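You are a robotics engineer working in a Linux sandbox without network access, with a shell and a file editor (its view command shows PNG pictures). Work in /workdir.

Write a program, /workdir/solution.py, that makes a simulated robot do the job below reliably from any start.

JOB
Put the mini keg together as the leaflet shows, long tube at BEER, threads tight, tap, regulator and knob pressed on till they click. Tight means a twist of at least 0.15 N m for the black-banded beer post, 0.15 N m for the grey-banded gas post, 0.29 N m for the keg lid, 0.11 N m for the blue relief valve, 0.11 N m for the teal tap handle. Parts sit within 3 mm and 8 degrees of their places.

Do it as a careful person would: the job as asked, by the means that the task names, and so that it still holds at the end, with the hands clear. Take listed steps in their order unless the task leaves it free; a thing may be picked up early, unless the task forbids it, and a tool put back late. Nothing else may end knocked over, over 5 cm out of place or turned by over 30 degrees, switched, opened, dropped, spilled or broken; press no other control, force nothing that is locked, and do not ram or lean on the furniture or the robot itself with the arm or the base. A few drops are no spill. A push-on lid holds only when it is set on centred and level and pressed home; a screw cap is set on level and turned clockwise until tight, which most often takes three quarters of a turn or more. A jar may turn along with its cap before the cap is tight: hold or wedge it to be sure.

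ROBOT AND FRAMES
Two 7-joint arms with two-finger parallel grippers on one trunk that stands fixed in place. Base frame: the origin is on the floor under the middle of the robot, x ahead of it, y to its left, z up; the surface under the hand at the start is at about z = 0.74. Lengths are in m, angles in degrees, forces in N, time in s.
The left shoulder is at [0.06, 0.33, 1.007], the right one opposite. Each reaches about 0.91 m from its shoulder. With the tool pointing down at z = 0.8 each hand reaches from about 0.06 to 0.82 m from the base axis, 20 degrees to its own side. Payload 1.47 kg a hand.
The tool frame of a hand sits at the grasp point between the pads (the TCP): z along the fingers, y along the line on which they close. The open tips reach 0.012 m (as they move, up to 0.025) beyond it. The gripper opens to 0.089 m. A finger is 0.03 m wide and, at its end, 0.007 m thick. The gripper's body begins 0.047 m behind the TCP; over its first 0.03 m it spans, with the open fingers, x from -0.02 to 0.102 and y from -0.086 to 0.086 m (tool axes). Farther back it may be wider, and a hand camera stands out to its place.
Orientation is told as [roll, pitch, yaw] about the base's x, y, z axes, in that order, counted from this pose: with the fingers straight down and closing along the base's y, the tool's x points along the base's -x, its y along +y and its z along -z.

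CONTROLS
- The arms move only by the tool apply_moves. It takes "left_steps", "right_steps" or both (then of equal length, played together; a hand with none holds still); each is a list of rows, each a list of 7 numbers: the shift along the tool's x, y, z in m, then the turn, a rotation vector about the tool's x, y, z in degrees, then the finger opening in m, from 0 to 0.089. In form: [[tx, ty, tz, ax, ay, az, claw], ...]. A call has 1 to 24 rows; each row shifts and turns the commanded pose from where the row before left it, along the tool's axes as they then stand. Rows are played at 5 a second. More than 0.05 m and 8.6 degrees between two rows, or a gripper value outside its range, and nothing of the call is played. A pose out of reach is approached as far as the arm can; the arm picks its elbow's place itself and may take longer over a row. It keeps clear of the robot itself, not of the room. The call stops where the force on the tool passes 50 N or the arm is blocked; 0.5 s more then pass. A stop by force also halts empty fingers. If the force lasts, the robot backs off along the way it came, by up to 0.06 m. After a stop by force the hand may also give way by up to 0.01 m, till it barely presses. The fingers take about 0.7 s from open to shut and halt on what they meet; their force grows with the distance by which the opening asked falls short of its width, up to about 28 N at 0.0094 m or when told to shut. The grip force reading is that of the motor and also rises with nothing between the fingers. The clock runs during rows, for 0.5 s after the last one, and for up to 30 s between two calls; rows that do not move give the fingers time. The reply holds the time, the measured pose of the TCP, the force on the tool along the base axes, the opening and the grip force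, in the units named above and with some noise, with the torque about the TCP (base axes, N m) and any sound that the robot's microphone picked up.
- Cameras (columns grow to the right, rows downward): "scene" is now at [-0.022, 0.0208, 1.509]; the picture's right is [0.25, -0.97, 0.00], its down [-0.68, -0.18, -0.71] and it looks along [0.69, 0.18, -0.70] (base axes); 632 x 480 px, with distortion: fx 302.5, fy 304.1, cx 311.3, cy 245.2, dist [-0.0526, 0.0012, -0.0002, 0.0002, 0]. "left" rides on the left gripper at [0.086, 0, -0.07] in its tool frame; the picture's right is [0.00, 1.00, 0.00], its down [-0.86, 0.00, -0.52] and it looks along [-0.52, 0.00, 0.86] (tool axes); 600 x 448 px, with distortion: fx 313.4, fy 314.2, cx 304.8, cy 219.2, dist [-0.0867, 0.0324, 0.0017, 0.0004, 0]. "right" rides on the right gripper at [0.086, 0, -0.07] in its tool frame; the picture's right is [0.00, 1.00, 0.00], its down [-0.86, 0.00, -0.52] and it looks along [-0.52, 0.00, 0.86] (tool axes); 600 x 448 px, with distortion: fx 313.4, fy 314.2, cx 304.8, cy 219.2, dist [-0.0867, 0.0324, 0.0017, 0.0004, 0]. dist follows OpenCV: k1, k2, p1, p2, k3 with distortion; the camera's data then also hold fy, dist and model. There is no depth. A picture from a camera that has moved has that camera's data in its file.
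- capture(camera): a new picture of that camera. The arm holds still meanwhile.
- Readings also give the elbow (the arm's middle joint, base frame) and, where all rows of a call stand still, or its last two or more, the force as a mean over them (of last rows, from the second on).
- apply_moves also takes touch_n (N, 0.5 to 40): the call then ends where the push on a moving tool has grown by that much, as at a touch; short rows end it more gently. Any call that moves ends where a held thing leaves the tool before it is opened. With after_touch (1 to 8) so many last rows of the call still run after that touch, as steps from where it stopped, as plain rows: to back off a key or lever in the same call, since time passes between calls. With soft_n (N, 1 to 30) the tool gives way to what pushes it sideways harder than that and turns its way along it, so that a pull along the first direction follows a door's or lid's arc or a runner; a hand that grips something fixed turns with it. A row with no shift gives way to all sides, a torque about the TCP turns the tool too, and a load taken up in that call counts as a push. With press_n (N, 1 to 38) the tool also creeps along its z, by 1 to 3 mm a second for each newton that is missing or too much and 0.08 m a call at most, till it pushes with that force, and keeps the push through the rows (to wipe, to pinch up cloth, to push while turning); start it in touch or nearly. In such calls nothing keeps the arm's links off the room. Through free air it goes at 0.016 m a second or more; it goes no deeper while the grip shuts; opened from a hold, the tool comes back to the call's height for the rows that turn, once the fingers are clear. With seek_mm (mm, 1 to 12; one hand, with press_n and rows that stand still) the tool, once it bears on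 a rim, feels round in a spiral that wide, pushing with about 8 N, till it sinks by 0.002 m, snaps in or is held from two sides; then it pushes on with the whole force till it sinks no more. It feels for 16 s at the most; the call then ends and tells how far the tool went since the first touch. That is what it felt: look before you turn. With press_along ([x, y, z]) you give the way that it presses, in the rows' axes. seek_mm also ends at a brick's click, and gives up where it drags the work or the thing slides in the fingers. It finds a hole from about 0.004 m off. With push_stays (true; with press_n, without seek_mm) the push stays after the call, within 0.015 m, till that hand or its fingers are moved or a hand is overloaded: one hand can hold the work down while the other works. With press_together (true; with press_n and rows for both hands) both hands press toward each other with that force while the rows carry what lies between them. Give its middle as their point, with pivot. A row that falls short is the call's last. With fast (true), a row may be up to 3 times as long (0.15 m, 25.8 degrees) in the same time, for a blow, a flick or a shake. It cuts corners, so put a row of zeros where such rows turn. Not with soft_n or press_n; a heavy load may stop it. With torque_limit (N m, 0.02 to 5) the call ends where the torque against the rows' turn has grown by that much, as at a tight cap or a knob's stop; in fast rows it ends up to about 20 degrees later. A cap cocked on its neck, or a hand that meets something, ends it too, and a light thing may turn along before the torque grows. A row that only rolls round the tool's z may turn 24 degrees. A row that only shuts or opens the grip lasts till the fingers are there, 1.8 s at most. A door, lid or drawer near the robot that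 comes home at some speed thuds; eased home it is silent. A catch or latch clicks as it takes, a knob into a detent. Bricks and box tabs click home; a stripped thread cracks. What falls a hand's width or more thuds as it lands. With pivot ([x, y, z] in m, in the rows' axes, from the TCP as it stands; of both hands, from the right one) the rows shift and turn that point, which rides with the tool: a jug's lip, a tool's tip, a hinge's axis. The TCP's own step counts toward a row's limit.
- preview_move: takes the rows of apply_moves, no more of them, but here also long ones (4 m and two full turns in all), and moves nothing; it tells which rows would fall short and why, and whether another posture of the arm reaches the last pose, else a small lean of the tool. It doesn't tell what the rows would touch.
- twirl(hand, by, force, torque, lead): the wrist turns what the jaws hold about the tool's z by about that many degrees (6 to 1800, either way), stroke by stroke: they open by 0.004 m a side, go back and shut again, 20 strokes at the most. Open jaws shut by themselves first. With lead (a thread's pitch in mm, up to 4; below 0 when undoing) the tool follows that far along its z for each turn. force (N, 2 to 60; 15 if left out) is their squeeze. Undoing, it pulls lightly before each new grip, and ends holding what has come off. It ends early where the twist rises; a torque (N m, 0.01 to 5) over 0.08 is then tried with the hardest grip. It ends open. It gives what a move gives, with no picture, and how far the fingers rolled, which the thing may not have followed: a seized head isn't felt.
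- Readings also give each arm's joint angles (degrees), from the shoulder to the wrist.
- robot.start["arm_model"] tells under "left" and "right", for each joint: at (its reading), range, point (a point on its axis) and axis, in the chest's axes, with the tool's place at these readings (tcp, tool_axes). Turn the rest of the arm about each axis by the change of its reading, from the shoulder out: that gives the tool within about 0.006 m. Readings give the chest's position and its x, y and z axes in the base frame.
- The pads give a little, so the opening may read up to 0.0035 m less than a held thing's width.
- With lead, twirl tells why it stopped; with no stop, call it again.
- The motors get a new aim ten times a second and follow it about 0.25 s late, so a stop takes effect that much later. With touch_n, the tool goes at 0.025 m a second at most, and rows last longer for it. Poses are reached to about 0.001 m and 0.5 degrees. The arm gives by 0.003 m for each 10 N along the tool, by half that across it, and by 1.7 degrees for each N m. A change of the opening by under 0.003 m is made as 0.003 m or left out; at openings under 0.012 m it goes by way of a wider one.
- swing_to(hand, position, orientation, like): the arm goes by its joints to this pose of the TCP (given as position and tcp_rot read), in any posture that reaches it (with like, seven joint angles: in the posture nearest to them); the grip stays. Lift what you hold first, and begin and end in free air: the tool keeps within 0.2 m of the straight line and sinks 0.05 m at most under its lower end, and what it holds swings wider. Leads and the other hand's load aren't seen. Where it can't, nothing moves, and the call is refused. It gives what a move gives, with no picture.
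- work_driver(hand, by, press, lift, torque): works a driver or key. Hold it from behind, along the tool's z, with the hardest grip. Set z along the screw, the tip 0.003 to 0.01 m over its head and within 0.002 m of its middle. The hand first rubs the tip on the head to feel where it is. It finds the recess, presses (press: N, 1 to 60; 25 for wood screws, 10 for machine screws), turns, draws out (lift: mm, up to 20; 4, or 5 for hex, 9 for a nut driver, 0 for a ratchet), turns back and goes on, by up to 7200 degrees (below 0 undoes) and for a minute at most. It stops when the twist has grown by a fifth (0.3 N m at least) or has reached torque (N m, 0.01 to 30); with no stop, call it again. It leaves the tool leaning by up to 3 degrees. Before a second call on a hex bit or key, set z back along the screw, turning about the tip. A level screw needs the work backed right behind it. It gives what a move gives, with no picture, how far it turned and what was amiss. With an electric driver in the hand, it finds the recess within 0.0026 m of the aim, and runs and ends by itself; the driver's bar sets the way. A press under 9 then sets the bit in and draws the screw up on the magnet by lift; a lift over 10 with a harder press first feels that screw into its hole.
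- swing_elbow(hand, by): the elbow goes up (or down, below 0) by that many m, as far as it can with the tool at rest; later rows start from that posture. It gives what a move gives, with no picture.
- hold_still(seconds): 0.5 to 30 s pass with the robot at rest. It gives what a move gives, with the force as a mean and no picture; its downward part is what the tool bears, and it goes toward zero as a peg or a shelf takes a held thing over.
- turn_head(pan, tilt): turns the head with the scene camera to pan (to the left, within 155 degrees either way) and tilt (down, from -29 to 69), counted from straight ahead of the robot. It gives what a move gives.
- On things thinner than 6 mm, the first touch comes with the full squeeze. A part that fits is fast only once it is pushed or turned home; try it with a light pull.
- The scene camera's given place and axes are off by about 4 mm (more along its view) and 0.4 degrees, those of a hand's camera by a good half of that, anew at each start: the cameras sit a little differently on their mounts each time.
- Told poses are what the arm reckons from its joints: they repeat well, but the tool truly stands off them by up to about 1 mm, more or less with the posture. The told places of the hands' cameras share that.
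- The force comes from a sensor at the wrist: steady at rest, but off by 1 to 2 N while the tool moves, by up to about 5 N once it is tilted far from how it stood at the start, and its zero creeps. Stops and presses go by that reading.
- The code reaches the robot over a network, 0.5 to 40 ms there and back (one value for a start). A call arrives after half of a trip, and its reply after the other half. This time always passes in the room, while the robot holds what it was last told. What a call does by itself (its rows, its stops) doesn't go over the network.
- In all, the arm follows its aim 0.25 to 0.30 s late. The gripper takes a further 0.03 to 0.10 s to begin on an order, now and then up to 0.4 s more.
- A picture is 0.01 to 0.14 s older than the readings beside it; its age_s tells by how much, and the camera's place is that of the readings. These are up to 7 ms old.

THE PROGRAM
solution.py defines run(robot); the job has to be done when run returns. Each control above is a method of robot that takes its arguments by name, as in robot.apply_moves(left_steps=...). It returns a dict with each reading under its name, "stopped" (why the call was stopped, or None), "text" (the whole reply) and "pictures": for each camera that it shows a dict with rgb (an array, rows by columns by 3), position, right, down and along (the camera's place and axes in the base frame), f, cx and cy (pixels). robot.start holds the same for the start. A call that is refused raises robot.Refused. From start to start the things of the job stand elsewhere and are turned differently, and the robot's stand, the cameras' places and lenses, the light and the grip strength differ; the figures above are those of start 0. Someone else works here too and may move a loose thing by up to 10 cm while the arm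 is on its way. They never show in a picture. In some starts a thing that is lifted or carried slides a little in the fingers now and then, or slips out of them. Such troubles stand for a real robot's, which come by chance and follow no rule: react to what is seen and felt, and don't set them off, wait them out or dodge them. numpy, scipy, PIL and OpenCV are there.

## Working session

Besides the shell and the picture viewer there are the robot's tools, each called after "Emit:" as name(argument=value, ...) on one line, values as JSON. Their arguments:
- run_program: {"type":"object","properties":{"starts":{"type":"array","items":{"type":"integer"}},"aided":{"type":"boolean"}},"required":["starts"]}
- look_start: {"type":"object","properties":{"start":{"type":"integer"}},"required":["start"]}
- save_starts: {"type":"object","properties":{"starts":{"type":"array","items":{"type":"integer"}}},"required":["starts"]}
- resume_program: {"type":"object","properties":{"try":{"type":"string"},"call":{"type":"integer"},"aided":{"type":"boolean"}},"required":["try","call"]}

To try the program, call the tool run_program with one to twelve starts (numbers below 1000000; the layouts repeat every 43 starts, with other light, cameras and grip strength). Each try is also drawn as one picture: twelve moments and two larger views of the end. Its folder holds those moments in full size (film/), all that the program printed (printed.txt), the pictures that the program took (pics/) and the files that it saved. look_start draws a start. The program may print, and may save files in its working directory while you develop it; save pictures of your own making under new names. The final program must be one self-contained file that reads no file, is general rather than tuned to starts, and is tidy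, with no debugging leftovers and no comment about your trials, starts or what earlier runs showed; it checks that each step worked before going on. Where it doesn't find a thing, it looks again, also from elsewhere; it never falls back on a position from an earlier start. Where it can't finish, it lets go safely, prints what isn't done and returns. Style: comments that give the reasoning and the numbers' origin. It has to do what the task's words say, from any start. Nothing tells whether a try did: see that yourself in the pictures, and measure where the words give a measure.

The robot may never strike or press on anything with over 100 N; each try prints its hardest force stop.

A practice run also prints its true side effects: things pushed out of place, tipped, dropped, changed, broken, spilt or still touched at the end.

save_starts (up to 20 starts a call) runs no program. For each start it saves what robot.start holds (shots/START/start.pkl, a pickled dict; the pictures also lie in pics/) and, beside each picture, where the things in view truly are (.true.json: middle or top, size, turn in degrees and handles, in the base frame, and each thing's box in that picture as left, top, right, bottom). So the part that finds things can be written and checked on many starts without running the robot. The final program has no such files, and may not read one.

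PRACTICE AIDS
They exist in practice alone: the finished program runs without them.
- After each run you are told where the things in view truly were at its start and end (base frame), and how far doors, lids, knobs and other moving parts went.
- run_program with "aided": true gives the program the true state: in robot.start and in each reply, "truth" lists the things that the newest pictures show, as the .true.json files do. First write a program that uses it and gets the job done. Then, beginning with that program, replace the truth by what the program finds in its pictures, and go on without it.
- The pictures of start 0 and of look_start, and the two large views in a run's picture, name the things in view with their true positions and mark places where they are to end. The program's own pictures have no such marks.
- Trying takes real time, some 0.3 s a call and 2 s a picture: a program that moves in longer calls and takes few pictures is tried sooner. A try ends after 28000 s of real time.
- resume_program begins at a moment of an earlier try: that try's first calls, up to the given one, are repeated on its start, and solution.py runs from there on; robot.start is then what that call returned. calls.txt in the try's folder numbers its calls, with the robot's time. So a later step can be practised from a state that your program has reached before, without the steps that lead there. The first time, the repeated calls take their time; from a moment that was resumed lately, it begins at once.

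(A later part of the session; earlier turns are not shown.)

```bash
cd /workdir; ls; ls runs | tail -15; ls runs/047* ; wc -l src/*.py
```

```text
pics
runs
shots
solution.py
src
src_v24
src_v27
src_v28pre
src_v29
src_v31
src_v33
src_v34
src_v35
src_v36
src_v37
src_v38
src_v39
src_v40
src_v41
src_v42
src_v43
src_v44
start0
tmp
046_start131
046_start132
046_start133
047_start132
047_start134
047_start135
047_start136
047_start137
047_start138
047_start139
047_start140
047_start141
047_start142
047_start143
047_start144
runs/047_start132:
calls.txt
film
film.png
log.txt
p001.pkl
p002.pkl
p003.pkl
p004.pkl
p005.pkl
p006.pkl
p007.pkl
p008.pkl
p009.pkl
p010.pkl
p011.pkl
p012.pkl
p013.pkl
p014.pkl
p015.pkl
p016.pkl
p017.pkl
p018.pkl
p019.pkl
p020.pkl
p021.pkl
p022.pkl
p023.pkl
p024.pkl
p025.pkl
p026.pkl
p027.pkl
p028.pkl
p029.pkl
p030.pkl
p031.pkl
p032.pkl
p033.pkl
p034.pkl
p035.pkl
p036.pkl
p037.pkl
p038.pkl
p039.pkl
p040.pkl
p041.pkl
p042.pkl
p043.pkl
p044.pkl
p045.pkl
p046.pkl
p047.pkl
p048.pkl
p049.pkl
p050.pkl
p051.pkl
p052.pkl
p053.pkl
p054.pkl
p055.pkl
p056.pkl
p057.pkl
p058.pkl
p059.pkl
p060.pkl
p061.pkl
p062.pkl
p063.pkl
p064.pkl
p065.pkl
p066.pkl
p067.pkl
p068.pkl
p069.pkl
p070.pkl
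p071.pkl
p072.pkl
p073.pkl
p074.pkl
p075.pkl
p076.pkl
p077.pkl
p078.pkl
p079.pkl
p080.pkl
p081.pkl
p082.pkl
p083.pkl
p084.pkl
p085.pkl
p086.pkl
p087.pkl
p088.pkl
p089.pkl
p090.pkl
p091.pkl
p092.pkl
p093.pkl
p094.pkl
p095.pkl
p096.pkl
p097.pkl
p098.pkl
p099.pkl
p100.pkl
p101.pkl
p102.pkl
p103.pkl
p104.pkl
p105.pkl
p106.pkl
p107.pkl
p108.pkl
p109.pkl
p110.pkl
p111.pkl
p112.pkl
p113.pkl
p114.pkl
p115.pkl
p116.pkl
pics
printed.txt
solution.py

runs/047_start134:
calls.txt
film
film.png
log.txt
p001.pkl
p002.pkl
p003.pkl
p004.pkl
p005.pkl
p006.pkl
p007.pkl
p008.pkl
p009.pkl
p010.pkl
p011.pkl
p012.pkl
p013.pkl
p014.pkl
p015.pkl
p016.pkl
p017.pkl
p018.pkl
p019.pkl
p020.pkl
p021.pkl
p022.pkl
p023.pkl
p024.pkl
p025.pkl
p026.pkl
p027.pkl
p028.pkl
p029.pkl
p030.pkl
p031.pkl
p032.pkl
p033.pkl
p034.pkl
p035.pkl
p036.pkl
p037.pkl
p038.pkl
p039.pkl
p040.pkl
p041.pkl
p042.pkl
p043.pkl
p044.pkl
p045.pkl
p046.pkl
p047.pkl
p048.pkl
p049.pkl
p050.pkl
p051.pkl
p052.pkl
p053.pkl
p054.pkl
p055.pkl
p056.pkl
p057.pkl
p058.pkl
p059.pkl
p060.pkl
p061.pkl
p062.pkl
p063.pkl
p064.pkl
p065.pkl
p066.pkl
p067.pkl
p068.pkl
p069.pkl
p070.pkl
p071.pkl
p072.pkl
p073.pkl
p074.pkl
p075.pkl
p076.pkl
p077.pkl
p078.pkl
p079.pkl
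pics
printed.txt
solution.py

runs/047_start135:
calls.txt
film
film.png
log.txt
p001.pkl
p002.pkl
p003.pkl
p004.pkl
p005.pkl
p006.pkl
p007.pkl
p008.pkl
p009.pkl
p010.pkl
p011.pkl
p012.pkl
p013.pkl
p014.pkl
p015.pkl
p016.pkl
p017.pkl
p018.pkl
p019.pkl
p020.pkl
p021.pkl
p022.pkl
p023.pkl
p024.pkl
p025.pkl
p026.pkl
p027.pkl
p028.pkl
p029.pkl
p030.pkl
p031.pkl
p032.pkl
p033.pkl
p034.pkl
p035.pkl
p036.pkl
p037.pkl
p038.pkl
p039.pkl
p040.pkl
p041.pkl
p042.pkl
p043.pkl
p044.pkl
p045.pkl
p046.pkl
p047.pkl
p048.pkl
p049.pkl
p050.pkl
p051.pkl
p052.pkl
p053.pkl
p054.pkl
p055.pkl
p056.pkl
p057.pkl
p058.pkl
p059.pkl
p060.pkl
p061.pkl
p062.pkl
p063.pkl
p064.pkl
p065.pkl
p066.pkl
p067.pkl
p068.pkl
p069.pkl
p070.pkl
p071.pkl
p072.pkl
p073.pkl
p074.pkl
p075.pkl
p076.pkl
p077.pkl
p078.pkl
pics
printed.txt
solution.py

runs/047_start136:
calls.txt
film
film.png
log.txt
p001.pkl
p002.pkl
p003.pkl
p004.pkl
p005.pkl
p006.pkl
p007.pkl
p008.pkl
p009.pkl
p010.pkl
p011.pkl
p012.pkl
p013.pkl
p014.pkl
p015.pkl
p016.pkl
p017.pkl
p018.pkl
p019.pkl
p020.pkl
p021.pkl
p022.pkl
p023.pkl
p024.pkl
p025.pkl
p026.pkl
p027.pkl
p028.pkl
p029.pkl
p030.pkl
p031.pkl
p032.pkl
p033.pkl
p034.pkl
p035.pkl
p036.pkl
p037.pkl
p038.pkl
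p039.pkl
p040.pkl
p041.pkl
p042.pkl
p043.pkl
p044.pkl
p045.pkl
p046.pkl
p047.pkl
p048.pkl
p049.pkl
p050.pkl
p051.pkl
p052.pkl
p053.pkl
p054.pkl
p055.pkl
p056.pkl
p057.pkl
p058.pkl
p059.pkl
p060.pkl
p061.pkl
pics
printed.txt
solution.py

runs/047_start137:
calls.txt
film
film.png
log.txt
p001.pkl
p002.pkl
p003.pkl
p004.pkl
p005.pkl
p006.pkl
p007.pkl
p008.pkl
p009.pkl
p010.pkl
p011.pkl
p012.pkl
p013.pkl
p014.pkl
p015.pkl
p016.pkl
p017.pkl
p018.pkl
p019.pkl
p020.pkl
p021.pkl
p022.pkl
p023.pkl
p024.pkl
p025.pkl
p026.pkl
p027.pkl
p028.pkl
p029.pkl
p030.pkl
p031.pkl
p032.pkl
p033.pkl
p034.pkl
p035.pkl
p036.pkl
p037.pkl
p038.pkl
p039.pkl
p040.pkl
p041.pkl
p042.pkl
p043.pkl
p044.pkl
p045.pkl
p046.pkl
p047.pkl
p048.pkl
p049.pkl
p050.pkl
p051.pkl
p052.pkl
p053.pkl
p054.pkl
p055.pkl
p056.pkl
p057.pkl
p058.pkl
p059.pkl
p060.pkl
p061.pkl
p062.pkl
p063.pkl
p064.pkl
p065.pkl
p066.pkl
p067.pkl
p068.pkl
p069.pkl
p070.pkl
p071.pkl
p072.pkl
p073.pkl
p074.pkl
p075.pkl
pics
printed.txt
solution.py

runs/047_start138:
calls.txt
film
film.png
log.txt
p001.pkl
p002.pkl
p003.pkl
p004.pkl
p005.pkl
p006.pkl
p007.pkl
p008.pkl
p009.pkl
p010.pkl
p011.pkl
p012.pkl
p013.pkl
p014.pkl
p015.pkl
p016.pkl
p017.pkl
p018.pkl
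p019.pkl
p020.pkl
p021.pkl
p022.pkl
p023.pkl
p024.pkl
p025.pkl
p026.pkl
p027.pkl
p028.pkl
p029.pkl
p030.pkl
p031.pkl
p032.pkl
p033.pkl
p034.pkl
p035.pkl
p036.pkl
p037.pkl
p038.pkl
p039.pkl
p040.pkl
p041.pkl
p042.pkl
p043.pkl
p044.pkl
p045.pkl
p046.pkl
p047.pkl
p048.pkl
p049.pkl
p050.pkl
p051.pkl
p052.pkl
p053.pkl
p054.pkl
p055.pkl
p056.pkl
p057.pkl
p058.pkl
p059.pkl
p060.pkl
p061.pkl
p062.pkl
p063.pkl
p064.pkl
p065.pkl
p066.pkl
p067.pkl
p068.pkl
p069.pkl
p070.pkl
p071.pkl
p072.pkl
p073.pkl
p074.pkl
p075.pkl
p076.pkl
p077.pkl
p078.pkl
p079.pkl
p080.pkl
p081.pkl
p082.pkl
p083.pkl
p084.pkl
p085.pkl
p086.pkl
p087.pkl
p088.pkl
p089.pkl
p090.pkl
p091.pkl
p092.pkl
p093.pkl
p094.pkl
p095.pkl
p096.pkl
p097.pkl
p098.pkl
p099.pkl
p100.pkl
p101.pkl
p102.pkl
p103.pkl
p104.pkl
p105.pkl
p106.pkl
p107.pkl
p108.pkl
p109.pkl
p110.pkl
p111.pkl
p112.pkl
p113.pkl
p114.pkl
p115.pkl
p116.pkl
p117.pkl
p118.pkl
p119.pkl
p120.pkl
p121.pkl
p122.pkl
p123.pkl
p124.pkl
p125.pkl
p126.pkl
p127.pkl
p128.pkl
p129.pkl
p130.pkl
p131.pkl
p132.pkl
p133.pkl
p134.pkl
p135.pkl
p136.pkl
p137.pkl
p138.pkl
p139.pkl
p140.pkl
p141.pkl
pics
printed.txt
solution.py

runs/047_start139:
calls.txt
film
film.png
log.txt
p001.pkl
p002.pkl
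p003.pkl
p004.pkl
p005.pkl
p006.pkl
p007.pkl
p008.pkl
p009.pkl
p010.pkl
p011.pkl
p012.pkl
p013.pkl
p014.pkl
p015.pkl
p016.pkl
p017.pkl
p018.pkl
p019.pkl
p020.pkl
p021.pkl
p022.pkl
p023.pkl
p024.pkl
p025.pkl
p026.pkl
p027.pkl
p028.pkl
p029.pkl
p030.pkl
p031.pkl
p032.pkl
p033.pkl
p034.pkl
p035.pkl
p036.pkl
p037.pkl
p038.pkl
p039.pkl
p040.pkl
p041.pkl
p042.pkl
p043.pkl
p044.pkl
p045.pkl
p046.pkl
p047.pkl
p048.pkl
p049.pkl
p050.pkl
p051.pkl
p052.pkl
p053.pkl
p054.pkl
p055.pkl
p056.pkl
p057.pkl
p058.pkl
p059.pkl
p060.pkl
p061.pkl
p062.pkl
p063.pkl
p064.pkl
p065.pkl
p066.pkl
p067.pkl
p068.pkl
p069.pkl
pics
printed.txt
solution.py

runs/047_start140:
calls.txt
film
film.png
log.txt
p001.pkl
p002.pkl
p003.pkl
p004.pkl
p005.pkl
p006.pkl
p007.pkl
p008.pkl
p009.pkl
p010.pkl
p011.pkl
p012.pkl
p013.pkl
p014.pkl
p015.pkl
p016.pkl
p017.pkl
p018.pkl
p019.pkl
p020.pkl
p021.pkl
p022.pkl
p023.pkl
p024.pkl
p025.pkl
p026.pkl
p027.pkl
p028.pkl
p029.pkl
p030.pkl
p031.pkl
p032.pkl
p033.pkl
p034.pkl
p035.pkl
p036.pkl
p037.pkl
p038.pkl
p039.pkl
p040.pkl
p041.pkl
p042.pkl
p043.pkl
p044.pkl
p045.pkl
p046.pkl
p047.pkl
p048.pkl
p049.pkl
p050.pkl
p051.pkl
p052.pkl
p053.pkl
p054.pkl
p055.pkl
p056.pkl
p057.pkl
p058.pkl
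p059.pkl
p060.pkl
p061.pkl
p062.pkl
p063.pkl
p064.pkl
p065.pkl
p066.pkl
p067.pkl
p068.pkl
p069.pkl
p070.pkl
p071.pkl
p072.pkl
p073.pkl
p074.pkl
p075.pkl
p076.pkl
p077.pkl
p078.pkl
p079.pkl
p080.pkl
p081.pkl
p082.pkl
p083.pkl
p084.pkl
p085.pkl
p086.pkl
p087.pkl
p088.pkl
p089.pkl
p090.pkl
p091.pkl
p092.pkl
p093.pkl
p094.pkl
p095.pkl
p096.pkl
p097.pkl
p098.pkl
p099.pkl
p100.pkl
p101.pkl
p102.pkl
p103.pkl
p104.pkl
p105.pkl
p106.pkl
p107.pkl
p108.pkl
p109.pkl
p110.pkl
p111.pkl
p112.pkl
p113.pkl
p114.pkl
p115.pkl
p116.pkl
pics
printed.txt
solution.py

runs/047_start141:
calls.txt
film
film.png
log.txt
p001.pkl
p002.pkl
p003.pkl
p004.pkl
p005.pkl
p006.pkl
p007.pkl
p008.pkl
p009.pkl
p010.pkl
p011.pkl
p012.pkl
p013.pkl
p014.pkl
p015.pkl
p016.pkl
p017.pkl
p018.pkl
p019.pkl
p020.pkl
p021.pkl
p022.pkl
p023.pkl
p024.pkl
p025.pkl
p026.pkl
p027.pkl
p028.pkl
p029.pkl
p030.pkl
p031.pkl
p032.pkl
p033.pkl
p034.pkl
p035.pkl
p036.pkl
p037.pkl
p038.pkl
p039.pkl
p040.pkl
p041.pkl
p042.pkl
p043.pkl
p044.pkl
p045.pkl
p046.pkl
p047.pkl
p048.pkl
p049.pkl
p050.pkl
p051.pkl
p052.pkl
p053.pkl
p054.pkl
p055.pkl
p056.pkl
p057.pkl
p058.pkl
p059.pkl
p060.pkl
p061.pkl
p062.pkl
p063.pkl
p064.pkl
p065.pkl
p066.pkl
p067.pkl
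p068.pkl
p069.pkl
p070.pkl
p071.pkl
p072.pkl
p073.pkl
p074.pkl
p075.pkl
p076.pkl
p077.pkl
p078.pkl
p079.pkl
pics
printed.txt
solution.py

runs/047_start142:
calls.txt
film
film.png
log.txt
p001.pkl
p002.pkl
p003.pkl
p004.pkl
p005.pkl
p006.pkl
p007.pkl
p008.pkl
p009.pkl
p010.pkl
p011.pkl
p012.pkl
p013.pkl
p014.pkl
p015.pkl
p016.pkl
p017.pkl
p018.pkl
p019.pkl
p020.pkl
p021.pkl
p022.pkl
p023.pkl
p024.pkl
p025.pkl
p026.pkl
p027.pkl
p028.pkl
p029.pkl
p030.pkl
p031.pkl
p032.pkl
p033.pkl
p034.pkl
p035.pkl
p036.pkl
p037.pkl
p038.pkl
p039.pkl
p040.pkl
p041.pkl
p042.pkl
p043.pkl
p044.pkl
p045.pkl
p046.pkl
p047.pkl
p048.pkl
p049.pkl
p050.pkl
p051.pkl
p052.pkl
p053.pkl
p054.pkl
p055.pkl
p056.pkl
p057.pkl
p058.pkl
p059.pkl
p060.pkl
p061.pkl
p062.pkl
p063.pkl
p064.pkl
p065.pkl
p066.pkl
p067.pkl
p068.pkl
p069.pkl
p070.pkl
p071.pkl
p072.pkl
p073.pkl
p074.pkl
p075.pkl
p076.pkl
p077.pkl
p078.pkl
p079.pkl
p080.pkl
p081.pkl
p082.pkl
p083.pkl
p084.pkl
p085.pkl
p086.pkl
p087.pkl
p088.pkl
p089.pkl
p090.pkl
p091.pkl
p092.pkl
p093.pkl
p094.pkl
p095.pkl
p096.pkl
p097.pkl
p098.pkl
p099.pkl
p100.pkl
p101.pkl
p102.pkl
p103.pkl
p104.pkl
p105.pkl
p106.pkl
p107.pkl
p108.pkl
p109.pkl
p110.pkl
p111.pkl
p112.pkl
p113.pkl
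p114.pkl
p115.pkl
p116.pkl
p117.pkl
p118.pkl
p119.pkl
p120.pkl
p121.pkl
p122.pkl
pics
printed.txt
solution.py

runs/047_start143:
calls.txt
film
film.png
log.txt
p001.pkl
p002.pkl
p003.pkl
p004.pkl
p005.pkl
p006.pkl
p007.pkl
p008.pkl
p009.pkl
p010.pkl
p011.pkl
p012.pkl
p013.pkl
p014.pkl
p015.pkl
p016.pkl
p017.pkl
p018.pkl
p019.pkl
p020.pkl
p021.pkl
p022.pkl
p023.pkl
p024.pkl
p025.pkl
p026.pkl
p027.pkl
p028.pkl
p029.pkl
p030.pkl
p031.pkl
p032.pkl
p033.pkl
p034.pkl
p035.pkl
p036.pkl
p037.pkl
p038.pkl
p039.pkl
p040.pkl
p041.pkl
p042.pkl
p043.pkl
p044.pkl
p045.pkl
p046.pkl
p047.pkl
p048.pkl
p049.pkl
p050.pkl
p051.pkl
p052.pkl
p053.pkl
p054.pkl
pics
printed.txt
solution.py

runs/047_start144:
calls.txt
film
film.png
log.txt
p001.pkl
p002.pkl
p003.pkl
p004.pkl
p005.pkl
p006.pkl
p007.pkl
p008.pkl
p009.pkl
p010.pkl
p011.pkl
p012.pkl
p013.pkl
p014.pkl
p015.pkl
p016.pkl
p017.pkl
p018.pkl
p019.pkl
p020.pkl
p021.pkl
p022.pkl
p023.pkl
p024.pkl
p025.pkl
p026.pkl
p027.pkl
p028.pkl
p029.pkl
p030.pkl
p031.pkl
p032.pkl
p033.pkl
p034.pkl
p035.pkl
p036.pkl
p037.pkl
p038.pkl
p039.pkl
p040.pkl
p041.pkl
p042.pkl
p043.pkl
p044.pkl
p045.pkl
p046.pkl
p047.pkl
p048.pkl
p049.pkl
p050.pkl
p051.pkl
p052.pkl
p053.pkl
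p054.pkl
p055.pkl
p056.pkl
p057.pkl
p058.pkl
p059.pkl
p060.pkl
pics
printed.txt
solution.py
    68 src/a_head.py
   142 src/b1_shape.py
   137 src/b2_steps.py
   165 src/b3_hand.py
   161 src/c_view.py
   429 src/d_fit.py
   235 src/e_arm.py
   304 src/f_plan.py
   621 src/g_job.py
   162 src/z_dev.py
  2424 total
```

```bash
cd /workdir; cat src/g_job.py
```

```text
# ---------------------------------------------------------------------------------------------- the work

# Where the camera looks, ahead of the keg and to the arm's side of it: first, and if a part is missing then.
SWEEPS = [((0.15, 0.13), (0.13, 0.34), (-0.01, 0.34), (-0.04, 0.1)),
          ((0.22, 0.02), (0.2, 0.25), (0.03, 0.46), (-0.13, 0.2))]
# Offsets at which a tube's or poppet's tip tries its hole, which takes it from about 1 mm off.
PECKS = np.vstack([np.zeros(3), 1.4 * MM * level(np.arange(0, 360, 60.0)), 2.7 * MM * level(np.arange(0, 360, 30.0))])


class Job:
    def __init__(self, robot):
        self.robot = robot
        self.arms = [Arm(robot, "right"), Arm(robot, "left")]
        self.room = Room(self.arms)
        self.keg = self.room.keg
        self.steps = list(STEPS)  # those still to do
        self.move = None  # the latest one in which a part was taken
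        self.offered = None  # the part that is due, once it has been lowered onto its place

    def run(self):
        self.insist(self.first_look)
        while self.steps:
            self.do(self.steps[0])
            self.keg.add(self.steps.pop(0))
            self.room.loose = [piece for piece in self.room.loose if piece.kind in (step.kind for step in self.steps)]
        for arm in self.arms:
            self.insist(self.park, arm)

    def give_up(self, why):
        with suppress(Mishap):
            self.let_go()
            for arm in self.arms:
                self.park(arm)
        left = [step.kind for step in self.steps] or ["moving the hands clear"]
        print(f"Not finished ({why}); left to do: {', '.join(left)}")

    def insist(self, action, *arguments):
        """Gives a move or a look that is cut short two more tries."""
        for _ in range(2):
            try:
                return action(*arguments)
            except Mishap as mishap:
                print(mishap)
                self.let_go()
        return action(*arguments)

    def do(self, step):
        """Works at a step until it has felt right and the part is seen on its place."""
        seated = self.offered = None
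        for arm in self.arms:
            arm.clicked = False
        for _ in range(10):
            try:
                firm = self.finish(step, seated) if seated else self.mount(step)
            except Mishap as mishap:
                print(f"{step.kind}: {mishap}")
                self.let_go()
                firm = False
            again, seated = seated is not None, self.insist(self.inspect, step)
            if firm and seated and (seated.foot[2] < step.home + 0.004 or again and step.fixing):
                return
            # Steel on steel can be mistaken for a part; the red gasket cannot.
            if not seated or again and not firm and step.kind != "gasket":
                self.insist(self.survey)
                if step.kind not in self.missing() and not (firm and self.doubtful(step)):
                    seated = None
                elif firm:  # it is nowhere else, so it is where it was felt
                    return
        raise Mishap("too many tries")

    def doubtful(self, step):
        return all(piece.faint for piece in self.room.loose if piece.kind == step.kind)

    # ------------------------------------------------------------------ getting about

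    def fly(self, arm, goal, claw=0.0):
        """Goes up, across at the lowest height that leaves 25 mm to everything, and down. Where the wrist
        would not follow on the straight way, the hand crosses nearly upright. The fingers take their new
        opening once they are up."""
        arm.sort_joints()
        start, goal = arm.pose, goal.copy()
        goal[3] = arm.azimuth(goal) + wrap(goal[3] - arm.azimuth(goal))
        load, most = [arm.held.points()] if arm.held else [], -1
        pending = list(self.offered.columns()) if self.offered and not arm.held else []
        for height in max(start[2], goal[2]) + np.arange(0, 0.45, 0.015):
            corners = [shifted(pose, (height - pose[2]) * UP) for pose in (start, goal)]
            if not arm.supple(arm.within_reach(through(corners, 0.02, 4))).all():
                corners[1:1] = [np.append(pose[:4], np.clip(pose[4], -8, 8)) for pose in corners]
            points = arm.points(arm.within_reach(through(corners, 0.02, 8)), max(arm.gap, claw), load)
            room = min(*self.room.clearance(points), *clearance(points, pending), points[..., 2].min() - TABLE)
            if room > most:
                most, best = room, corners
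            if room > 0.025 or height > 1.25:
                break
        path = arm.within_reach(through([start, *best, goal], *((0.04, 8.0) if arm.held else (0.07, 18.0))))
        claws = np.where(np.maximum.accumulate(path[:, 2]) < best[0][2] - 0.003, arm.claw, claw)
        if arm.play(path, claws, fast=not arm.held, free=True):
            raise arm.missed(goal, "the arm was stopped on its way")
        if np.linalg.norm(arm.position - path[-1, :3]) > 0.005 or abs(arm.pose - path[-1])[3:].max() > 3:
            arm.call("swing_elbow", hand=arm.side, by=0.3)
            arm.line(path[-1], settle=2, free=True, touch_n=10)
            if np.linalg.norm(arm.position - path[-1, :3]) > 0.005:
                raise arm.missed(goal, "the arm fell short")

    def working_arm(self):
        return min(self.arms, key=lambda arm: arm.parked)

    def park(self, arm):
        if not arm.parked:
            self.fly(arm, arm.home)
            arm.parked = True

    def travel(self, arm, goal, claw=0.0):
        for other in self.arms:
            if other is not arm:
                self.park(other)
        self.fly(arm, goal, claw)

    def rise(self, arm, height):
        """Goes straight up, as far as the arm reaches."""
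        goal = shifted(arm.pose, height * UP)
        while arm.stretch(goal) > REACH + 0.005 and goal[2] > arm.position[2] + 0.01:
            goal[2] -= 0.005
        arm.line(goal, stride=0.02, free=True)

    def let_go(self):
        """Puts a carried part back where it came from, and opens and lifts the hands."""
        for arm in self.arms:
            if arm.held:
                with suppress(Mishap):
                    self.put_back(self.move)
            if arm.held:  # it cannot be carried there, so it is set down on whatever is under it
                with suppress(Mishap):
                    arm.lower(arm.position[2] - TABLE, 4, 0.01)
                arm.held = None
            if not arm.parked:
                arm.stay(1, claw=max(arm.claw, arm.gap + 0.012))
                self.rise(arm, 0.04)

    # ------------------------------------------------------------------ looking round

    def find_keg(self):
        """Spots the keg with the head, well enough to bring a hand's camera over it."""
        for arm in self.arms:
            self.park(arm)
        for pan, tilt in ((0, 50), (20, 42), (-20, 42)):
            self.robot.turn_head(pan=pan, tilt=tilt)
            if self.keg.spot(View(self.robot.capture(camera="scene")["pictures"]["scene"])):
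                return
        raise Mishap("the keg was not seen")

    def first_look(self):
        """Each hand looks at the keg from three sides, which also tells how its camera sits,
        and over its half of the table."""
        self.find_keg()
        close_ups, views = [], []
        for arm in self.arms:
            target, close = self.keg.site(MIDDLE, DECK + 0.012), []
            for turn, tilt, height in ((-100, 0, 0.2), (100, 0, 0.2), (0, 20, 0.17)):
                self.travel(arm, arm.viewpoint(target, arm.azimuth(target) + turn, tilt, height))
                close.append(arm.look())
            self.keg.fit(close, 0.018, 9)
            wide = self.sweep(arm, SWEEPS[0])
            arm.mount = self.keg.calibrate(close, finger_tip(wide))
            arm.cast = self.keg.cast(close)
            for view in close + wide:
                view.remount(arm.mount)
                view.cast = arm.cast
            close_ups += close
            views += close + wide
        self.keg.learn(close_ups)
        self.room.leaflet.fit(views, self.keg.site(MIDDLE, 0) + [0.22, 0, 0])
        self.room.fence()
        self.take_stock(views)
        if self.missing():
            self.look_over(views, SWEEPS[1])

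    def sweep(self, arm, targets):
        """Pictures of the arm's half of the table."""
        views = []
        for ahead, aside in targets:
            target = self.keg.site(MIDDLE, TABLE) + [ahead, aside * arm.sign, 0]
            self.travel(arm, arm.viewpoint(target, 0.0, 22.0, 0.38))
            views.append(arm.look())
        return views

    def missing(self):
        wanted = [step.kind for step in self.steps]
        for piece in self.room.loose:
            wanted.remove(piece.kind)
        return wanted

    def look_over(self, views, targets):
        """Adds both hands' pictures of the table to the views, and takes stock from them all."""
        for arm in sorted(self.arms, key=lambda arm: arm.parked):
            views += self.sweep(arm, targets)
        self.take_stock(views)

    def survey(self):
        """Looks over the table anew, and from other places too if a part is missing. If the one that is due is not
        seen, or only faintly, or where it was sought in vain, it is also looked for on top of the keg."""
        views, kind, room = [], self.steps[0].kind, self.room
        for targets in SWEEPS:
            self.look_over(views, targets)
            unsure = [piece for piece in room.loose if piece.kind == kind and (piece.faint or room.doubted(piece))]
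            if not self.missing() and not unsure:
                return
        lost = kind in self.missing()
        if not lost and not unsure:
            return
        views.append(self.view_keg(self.working_arm()))
        spots = self.keg.deck(-0.012 if kind == "gasket" else min(SHAPES[kind].radius - 0.002, 0.013))
        attitudes = (STANDING, *FALLEN[kind])
        found = [pair for attitude in attitudes for pair in sightings(views, self.keg, kind, spots, attitude)]
        score, piece = max(found, key=lambda pair: pair[0], default=(0, None))
        to_beat = 0.2 if lost or room.doubted(unsure[0]) else max(0.2, 1.3 * unsure[0].score)
        if score > to_beat and (lost or not room.doubted(piece)):
            piece.score = 0.0  # steel on steel makes every sighting there doubtful
            room.loose = [other for other in room.loose if lost or other is not unsure[0]] + [piece]

    def take_stock(self, views):
        """Finds the parts that are still loose, upright or fallen over."""
        wanted = [step.kind for step in self.steps]
        spots, found, known = self.room.table(), [], self.room.posts()
        taken = occupied(views, self.keg, spots)
        for kind in dict.fromkeys(wanted):
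            standing = spots * [1, 1, 0] + IN_STAND[kind] * UP if kind in IN_STAND else spots
            found += sightings(views, self.keg, kind, standing, STANDING)
            for attitude in FALLEN[kind]:
                found += sightings(views, self.keg, kind, taken, attitude)
        for score, piece in found:
            piece.score = score * self.room.likely(piece)
        plain = [piece for _, piece in found if piece.score > 0.14]
        ranked = [(piece.score / (2 if self.room.doubted(piece) else 1), piece) for piece in plain]
        self.room.loose = share_out(ranked, wanted)
        if "gas post" in wanted:
            for post in self.room.posts():
                before = sum(old.pallor for old in known if apart(old.middle, post.middle) < 0.015)
                post.pallor = before + pallor(views, self.keg, post)
            self.room.name_posts()
        self.room.note_stand()

    def view_keg(self, arm, aslant=False):
        """Looks down on the keg and finds its place anew; with the head first if it is not near where it was."""
        for least in (0.8, 0.6):
            target = self.keg.site(MIDDLE, DECK + 0.03)
            if aslant:
                self.travel(arm, arm.viewpoint(target, arm.azimuth(target) - 140 * arm.sign, -12.0, 0.15))
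            else:
                self.travel(arm, arm.viewpoint(target, 0.0, 20.0, 0.2 + (arm.held.shape.height if arm.held else 0)))
            view = arm.look()
            if arm.held:
                view.hide(arm.load.points())
            if self.keg.follow(view, 0.045, 30, least):
                return view
            self.find_keg()
        raise Mishap("the keg was not found again")

    def inspect(self, step):
        """The part as it is seen on its place on the keg, or None."""
        view = self.view_keg(self.working_arm(), aslant=step.kind == "gasket")
        if step.kind == "gasket":
            return gasket_on(view, self.keg, step)
        return part_on(view, self.keg, step) if self.offered else None

    # ------------------------------------------------------------------ taking and putting down

    def fetch(self, step):
        """Picks the part up, by way of the table if no one grip serves both ends."""
        for _ in range(8):
            pieces = [piece for piece in self.room.loose if piece.kind == step.kind]
            if not pieces:
                raise Mishap("it was not found")
            self.room.doubts.add(pieces[0])  # until it is in the hand
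            move = self.room.plan(pieces[0], step) or self.make_room(pieces[0])
            if move and self.approach(move.arm, move.hold, move.pick, move.piece):
                self.take(move)
                if move.goal.foot[2] > TABLE + 0.031:
                    return move
                self.put_down(move)
                if isinstance(move.hold, Clutch):
                    self.survey()
        raise Mishap("it could not be fetched")

    def make_room(self, piece):
        """Slides the keg away from a part that no hand gets at, or else gives the move that takes a neighbour away."""
        slide = self.room.room_for(piece)
        if not slide:
            move = self.room.clearing(piece)
            if not move:
                raise Mishap("no hand gets at it")
            return move
        shift, arm, hold, pose = slide
        self.travel(arm, shifted(pose, hold.rise * UP), hold.opening)
        self.descend(arm, hold, pose)
        self.grasp(arm, hold.width)
        # The hand takes some 10 N of the keg's weight. It lags behind its aim under that load, which is made up for.
        start, goal = arm.position, arm.position + shift
        arm.line(shifted(arm.pose, 0.006 * UP), 0.002)
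        for _ in range(2):
            arm.line(shifted(arm.pose, at_height(goal - arm.position, 0)), 0.004, settle=1)
            if arm.position[2] > start[2] + 0.006:  # it tips
                break
        self.keg.place = self.keg.place + at_height(arm.position - start, 0)
        arm.line(np.append(at_height(arm.position, start[2]), arm.pose[3:]), 0.002, settle=1)
        self.release(arm, hold)
        self.view_keg(arm)
        return None
< truncated lines 311-351 >
...     score = max(score, fit / 2)
        # A lying part has a heading to fit as well, so its score comes out higher.
        best, rival = max(rivals, key=lambda pair: pair[0] * (0.87 if pair[1].lying else 1), default=(0, None))
        if best > max(1.15 * score, 0.2):
            score, found = best, rival
        if free and steep and piece.kind in STUBBY and not found.lying:
            found = way_up(view, found)
        return found if score > 0.12 else None

    def descend(self, arm, hold, pose, short=0.002):
        pose[3] = arm.pose[3] + wrap(pose[3] - arm.pose[3])
        above = shifted(pose, (hold.rise - 0.01) * UP)
        if arm.play(between(arm.pose, above, 0.005, 5) + between(above, pose, 0.005, 5) + [pose], touch_n=5, free=True):
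            if arm.position[2] > pose[2] + short:
                raise arm.missed(pose, "the fingers met something on the way down")

    def grasp(self, arm, width, claw=0.0):
        arm.stay(1, claw=claw)
        if not arm.grips(width):
            raise arm.missed(arm.pose, f"the fingers shut to {arm.gap / MM:.0f} mm")

    def take(self, move):
        arm, hold, self.move, self.offered = move.arm, move.hold, move, None
        self.grasp(arm, hold.width)
        arm.held = hold.draw_in(move.piece.moved(arm.axes.T, -arm.axes.T @ arm.position))
        self.room.loose.remove(move.piece)
        self.room.doubts.discard(move.piece)
        self.rise(arm, 0.035)

    def put_down(self, move):
        arm = move.arm
        self.fly(arm, shifted(move.place, 0.03 * UP))
        # The sensor is off by up to 2 N as the arm sets out, so the light touch is kept for the last of the way.
        if not arm.lower(0.024, 6, 0.004):
            arm.lower(0.018, 2.5)
        load = arm.load
        stop = Piece.at(load.kind, np.array([*load.middle[:2], move.goal.place[2], load.heading]), move.goal.attitude)
        stop.pallor = move.piece.pallor
        self.room.loose.insert(0, stop)
        self.release(arm, move.hold)

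    def put_back(self, move):
        """Puts the carried part down where it came from, unless that was on the keg or the hand,
        as it now holds it, does not get there."""
        attitude = move.piece.laid if move.piece.kind in TOPPLERS else move.piece.attitude
        stops = [*[move.piece] * int(move.piece.place[2] < STAND + 0.01), *self.room.stops(move.piece, attitude)]
        moves = (self.room.move(move.piece, [(0, move.arm, move.hold)], stop) for stop in stops)
        self.put_down(next(filter(None, moves), move._replace(goal=move.piece, place=move.pick)))

    def release(self, arm, hold):
        arm.held = None
        arm.stay(1, claw=hold.opening - 0.004)
        if hold.retreat:
            arm.line(shifted(arm.pose, -hold.retreat * arm.axes[:, 2]), 0.01, settle=1)
        self.rise(arm, hold.rise)

    # ------------------------------------------------------------------ onto the keg

    def mount(self, step):
        """Fetches the part, sets it on and makes it fast. Tells whether that felt right."""
        move = self.fetch(step)
        arm, hold = move.arm, move.hold
        self.seat(arm, hold, step, move.place[3])
        if step.fixing == "screw":
            return self.screw(step, arm.load.foot, arm, hold)
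        if step.fixing == "snap":
            arm.press(26)
        self.release(arm, hold)
        return arm.clicked or not step.fixing

    def finish(self, step, piece):
        """Makes a part fast that is already on its place: turns it on, or presses it down with the
        finger tips, which also feel whether its top is where it belongs."""
        if step.fixing == "screw":
            return self.screw(step, piece.foot)
        if step.kind == "gasket":
            return self.wipe_down(step, piece)
        arm, pose = self.fingertips_over(piece.foot + (piece.shape.height + 0.003) * UP)
        arm.lower(0.037 + piece.foot[2] - step.home, 7)
        arm.press(28 if step.fixing else 10)
        home = abs(arm.position[2] - pose[2] + 0.003 + piece.foot[2] - step.home) < 0.002
        self.rise(arm, 0.03)
        return home and (not step.fixing or any(arm.clicked for arm in self.arms))

    def fingertips_over(self, point, shift=None):
        """Brings shut fingers to 30 mm over the point. Gives the arm and its pose with the tips at that point."""
        cost, arm, _, pose = self.room.handling(Piece("lid", point), (0, 0), shift)
        if np.isinf(cost):
            raise Mishap("there is no room to press on it")
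        self.travel(arm, shifted(pose, 0.03 * UP))
        return arm, pose

    def wipe_down(self, step, gasket):
        """The gasket drops the last 14 mm and may stick on the neck. The finger tips press on its high side and
        slide outward till they, 14 mm thick, go down beside the neck. Tells whether it then lies flat."""
        out = -unit(at_height(gasket.axis, 0))
        if out.any():
            arm, _ = self.fingertips_over(self.keg.site(MIDDLE, step.entry + 0.002) + 0.024 * out, 0.008 * out)
            arm.lower(0.034, 3)
            arm.line(shifted(arm.pose, 0.008 * out), MM, settle=4, press_n=5, press_along=(arm.axes.T @ -UP).tolist())
            self.rise(arm, 0.035)
            gasket = self.inspect(step)
        return bool(gasket) and gasket.foot[2] < step.home + 0.004

    def hover(self, arm, hold, step, heading):
        """Holds the part off to the side of its place as the camera sees it, so that both show."""
        pose = hold.poses(self.keg.site(step.site, step.entry), np.array([heading]))[0]
        sight = unit(hold.piece.foot - CAMERA)
        distance = min(self.keg.tops[step.site][0].radius, 0.023) + max(hold.piece.shape.radius, 0.014)
        aside = axes_of(pose) @ np.cross(sight, [0, 1, 0]) * distance
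        if step.kind == "long tube":  # its end has to show against bare steel: behind the port, away from the labels
            aside = 0.022 * level(heading + 90)
            aside *= np.sign(aside @ (self.keg.site(MIDDLE, 0) + 0.07 * level(self.keg.place[2]) - pose[:3]))
        self.fly(arm, shifted(pose, aside + (0.012 + max(0, -aside[2])) * UP))

    def sight(self, arm, hold, step):
        """Measures the part in the hand and its place on the keg in one picture, so that the camera's errors cancel.
        The place is the mean of what the labels and its own outline tell; None if neither shows where it was."""
        view = arm.look()
        arm.held = hold.piece = in_hand(view, hold)
        view.hide(arm.load.points())
        shape, z = self.keg.tops[step.site]
        feet = [self.keg.site(step.site, z)] if self.keg.follow(view, 0.003, 0) else []
        foot, fit = locate(view, shape, self.keg.site(step.site, z), 0.0014 if feet else 0.0028)
        feet += [foot] * int(fit > 0.25)
        return np.mean(feet, 0) if feet else None

    def seat(self, arm, hold, step, heading):
        """Sets the part on its place, and a threaded one into its thread. After a miss it looks at the
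        keg anew, and from the third try on it aims round the place."""
        misses = [np.zeros(3)] * 2 + list(2.5 * MM * level(np.array([0, 180, 90, 270.0]) + heading))
        for attempt, miss in enumerate(misses):
            if attempt in (1, 4):
                self.view_keg(arm)
            self.hover(arm, hold, step, heading)
            if not arm.grips(hold.width):
                raise Mishap("it has shifted in the fingers")
            foot, tilt, target = hold.piece.foot, hold.tilt, self.sight(arm, hold, step)
            if (foot - hold.piece.foot) @ hold.piece.axis > 0.009:  # too loose a hold to press or turn it with
                raise Mishap("it has slid down in the fingers")
            if abs(hold.tilt - tilt) > 6:  # it has tipped between the pads, and the hand has to tip back as far
                cost, pose = self.room.best_pose(arm, hold, self.room.goal(step, hold), 0.02, prefer=heading)
                if np.isinf(cost):
                    raise Mishap("it has tipped in the fingers")
                heading = pose[3]
                self.hover(arm, hold, step, heading)
                target = self.sight(arm, hold, step)
            if target is None and attempt == 0:
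                continue
            target = self.keg.site(step.site, DECK) if target is None else target
            entered = self.set_on(arm, hold, step, target + miss, attempt > 0)
            if entered and (step.fixing != "screw" or self.catch_thread(arm, hold, step)):
                return
            arm.stay(1, claw=0.0)
            if arm.line(shifted(arm.pose, max(step.entry + 0.008 - arm.load.foot[2], 0) * UP), 0.002, touch_n=7):
                arm.held = None
                raise Mishap("it is stuck on its place")
            if entered and step.kind == "gas post":  # the beer post goes over this port too, but does not screw on
                self.move.piece.pallor -= 2
                if self.move.piece.pallor < -3:
                    raise Mishap("it seems to be the other post")
        raise Mishap("it would not go on")

    def set_on(self, arm, hold, step, target, wary):
        """Lowers the part until it touches, and tells by the depth whether it went in."""
        heading, goal = arm.pose[3], self.room.goal(step, hold)
        self.offered = goal
        if step.kind in NOSES:
            heading += wrap(hold.heading(goal.nose) - heading)
        rest = goal.foot[2]
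        over = hold.poses(at_height(target, step.entry + 0.006), np.array([heading]))[0]
        beside = shifted(over, max(0, arm.pose[2] - over[2]) * UP)
        arm.play(between(arm.pose, beside, 0.02, 7) + between(beside, over, 0.01, 7) + [over], free=True)
        if step.kind in TOPPLERS:
            # A push would tip these in the fingers, so they only peck. Once the tip is in, they go down
            # along their own axis.
            for peck in PECKS:
                raised = shifted(arm.pose, (over[2] - 0.003 - arm.pose[2]) * UP)
                arm.play([raised] + [shifted(over, peck - 0.003 * UP)] * 2, free=True)
                if not arm.lower(0.009, 2.5, 1.3 * MM):
                    axis = arm.load.axis
                    arm.line(shifted(arm.pose, axis * (rest - arm.load.foot[2]) / axis[2]), 0.005, touch_n=8)
                    break
        else:
            # A push slides it in over the chamfers; from farther off it has to feel for the hole.
            arm.lower(step.entry + 0.006 - rest + 0.004, 7)
            if arm.load.foot[2] > rest + 0.003 or (wary and step.fixing == "screw"):
                arm.press(8, seek_mm=4)
        return arm.load.foot[2] < rest + 0.003

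    # ------------------------------------------------------------------ threads

    def catch_thread(self, arm, hold, step):
        """Gives the part its first stroke, and tells whether the thread holds it."""
        foot = arm.load.foot
        _, low = self.room.swing(arm, hold, foot, arm.pose[3])
        arm.stay(1, claw=arm.gap - 0.005)
        self.stroke(arm, hold, step, foot, low)
        return arm.pull()

    def regrip(self, step, foot, arm, hold):
        """Changes to the hand and the grip that turn the part best: upright, only the last joint has to move."""
        better, grip = self.room.turner(step.kind, foot, arm, hold)
        if grip is not hold:
            piece, (heading, _) = Piece(step.kind, foot), self.room.swing(better, grip, foot)
            if hold:
                heading -= (heading - arm.pose[3]) % 60 * ("post" in step.kind)  # onto flats of the hexagon
                self.release(arm, hold)
            poses = (grip.poses(piece.foot, np.array([heading]))[0] for _ in range(2))
            if not any(self.approach(better, grip, pose, piece) for pose in poses):
                raise Mishap("it was not found again on the keg")
            foot[:] = piece.foot
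            self.grasp(better, grip.width, grip.width - 0.005)
        return better, grip

    def screw(self, step, foot, arm=None, hold=None):
        """Turns the part clockwise stroke by stroke: fast and with a light grip until the twist rises, then tight."""
        if arm:
            arm.held = None
        arm, hold = self.regrip(step, foot, arm, hold)
        high, low = self.room.swing(arm, hold, foot, arm.pose[3])
        turned, width = 0.0, arm.gap
        while turned < 2400:
            if arm.pose[3] < low + 40:
                back = high - arm.pose[3]
                back -= back % 60 * ("post" in step.kind)
                if back < 30:
                    raise Mishap("there is no room to turn it")
                arm.stay(1, claw=width + 0.01)
                headings = arm.pose[3] + np.linspace(0, back, 1 + int(np.ceil(back / 20)))
                arm.play(hold.poses(foot, np.append(headings[1:], [headings[-1]] * 2)), fast=True, free=True)
            self.grasp(arm, width, width - 0.004)
            start = arm.pose[3]
            snug = self.stroke(arm, hold, step, foot, low) and arm.pose[3] > low + 15
            if snug and self.tighten(arm, hold, step, foot, low, width):
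                self.release(arm, hold)
                return True
            turned += max(start - arm.pose[3], 30)
        raise Mishap("it does not get tight")

    def stroke(self, arm, hold, step, foot, low):
        """Turns down to that heading, following the thread. Tells whether the twist stopped it:
        0.07 N m is more than a free thread takes and less than the light grip passes on."""
        start, stride = arm.pose[3], 23.5 if abs(hold.tilt) < 2 else 12
        headings = np.linspace(start, low, 1 + max(1, int(np.ceil((start - low) / stride))))[1:]
        feet = foot - np.outer(np.minimum((start - headings) / 360 * step.pitch, max(0, foot[2] - step.home)), UP)
        stopped = arm.play(hold.poses(feet, headings), torque_limit=0.07, fast=True)
        foot[2] -= min((start - arm.pose[3]) / 360 * step.pitch, max(0, foot[2] - step.home))
        return stopped is not None

    def tighten(self, arm, hold, step, foot, low, width):
        """Turns on with the hardest grip, a few degrees at a time and with the twist read at rest. Tells whether
        it reached 1.3 times what is asked, or, where the pads or the keg slip before that, at least 1.1 times."""
        arm.stay(1, claw=width + 0.008)
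        slack, twists = arm.twist(foot), [0.0]
        self.grasp(arm, width)
        while arm.pose[3] > low and max(twists) < 1.3 * step.twist:
            if len(twists) > 7 and max(twists[-7:]) < max(twists[:-7]) + 0.01:
                return max(twists) > 1.1 * step.twist
            turned = arm.pose - [0, 0, 0, 2 if twists[-1] < 0.7 * step.twist else 1, 0]
            arm.play(hold.poses(foot, turned[3:4]))
            twists.append(arm.twist(foot) - slack)
        return max(twists) >= 1.3 * step.twist


def run(robot):
    job = Job(robot)
    try:
        job.run()
    except Exception as trouble:  # whatever it was, the hands have to let go and get clear
        job.give_up(trouble)
```

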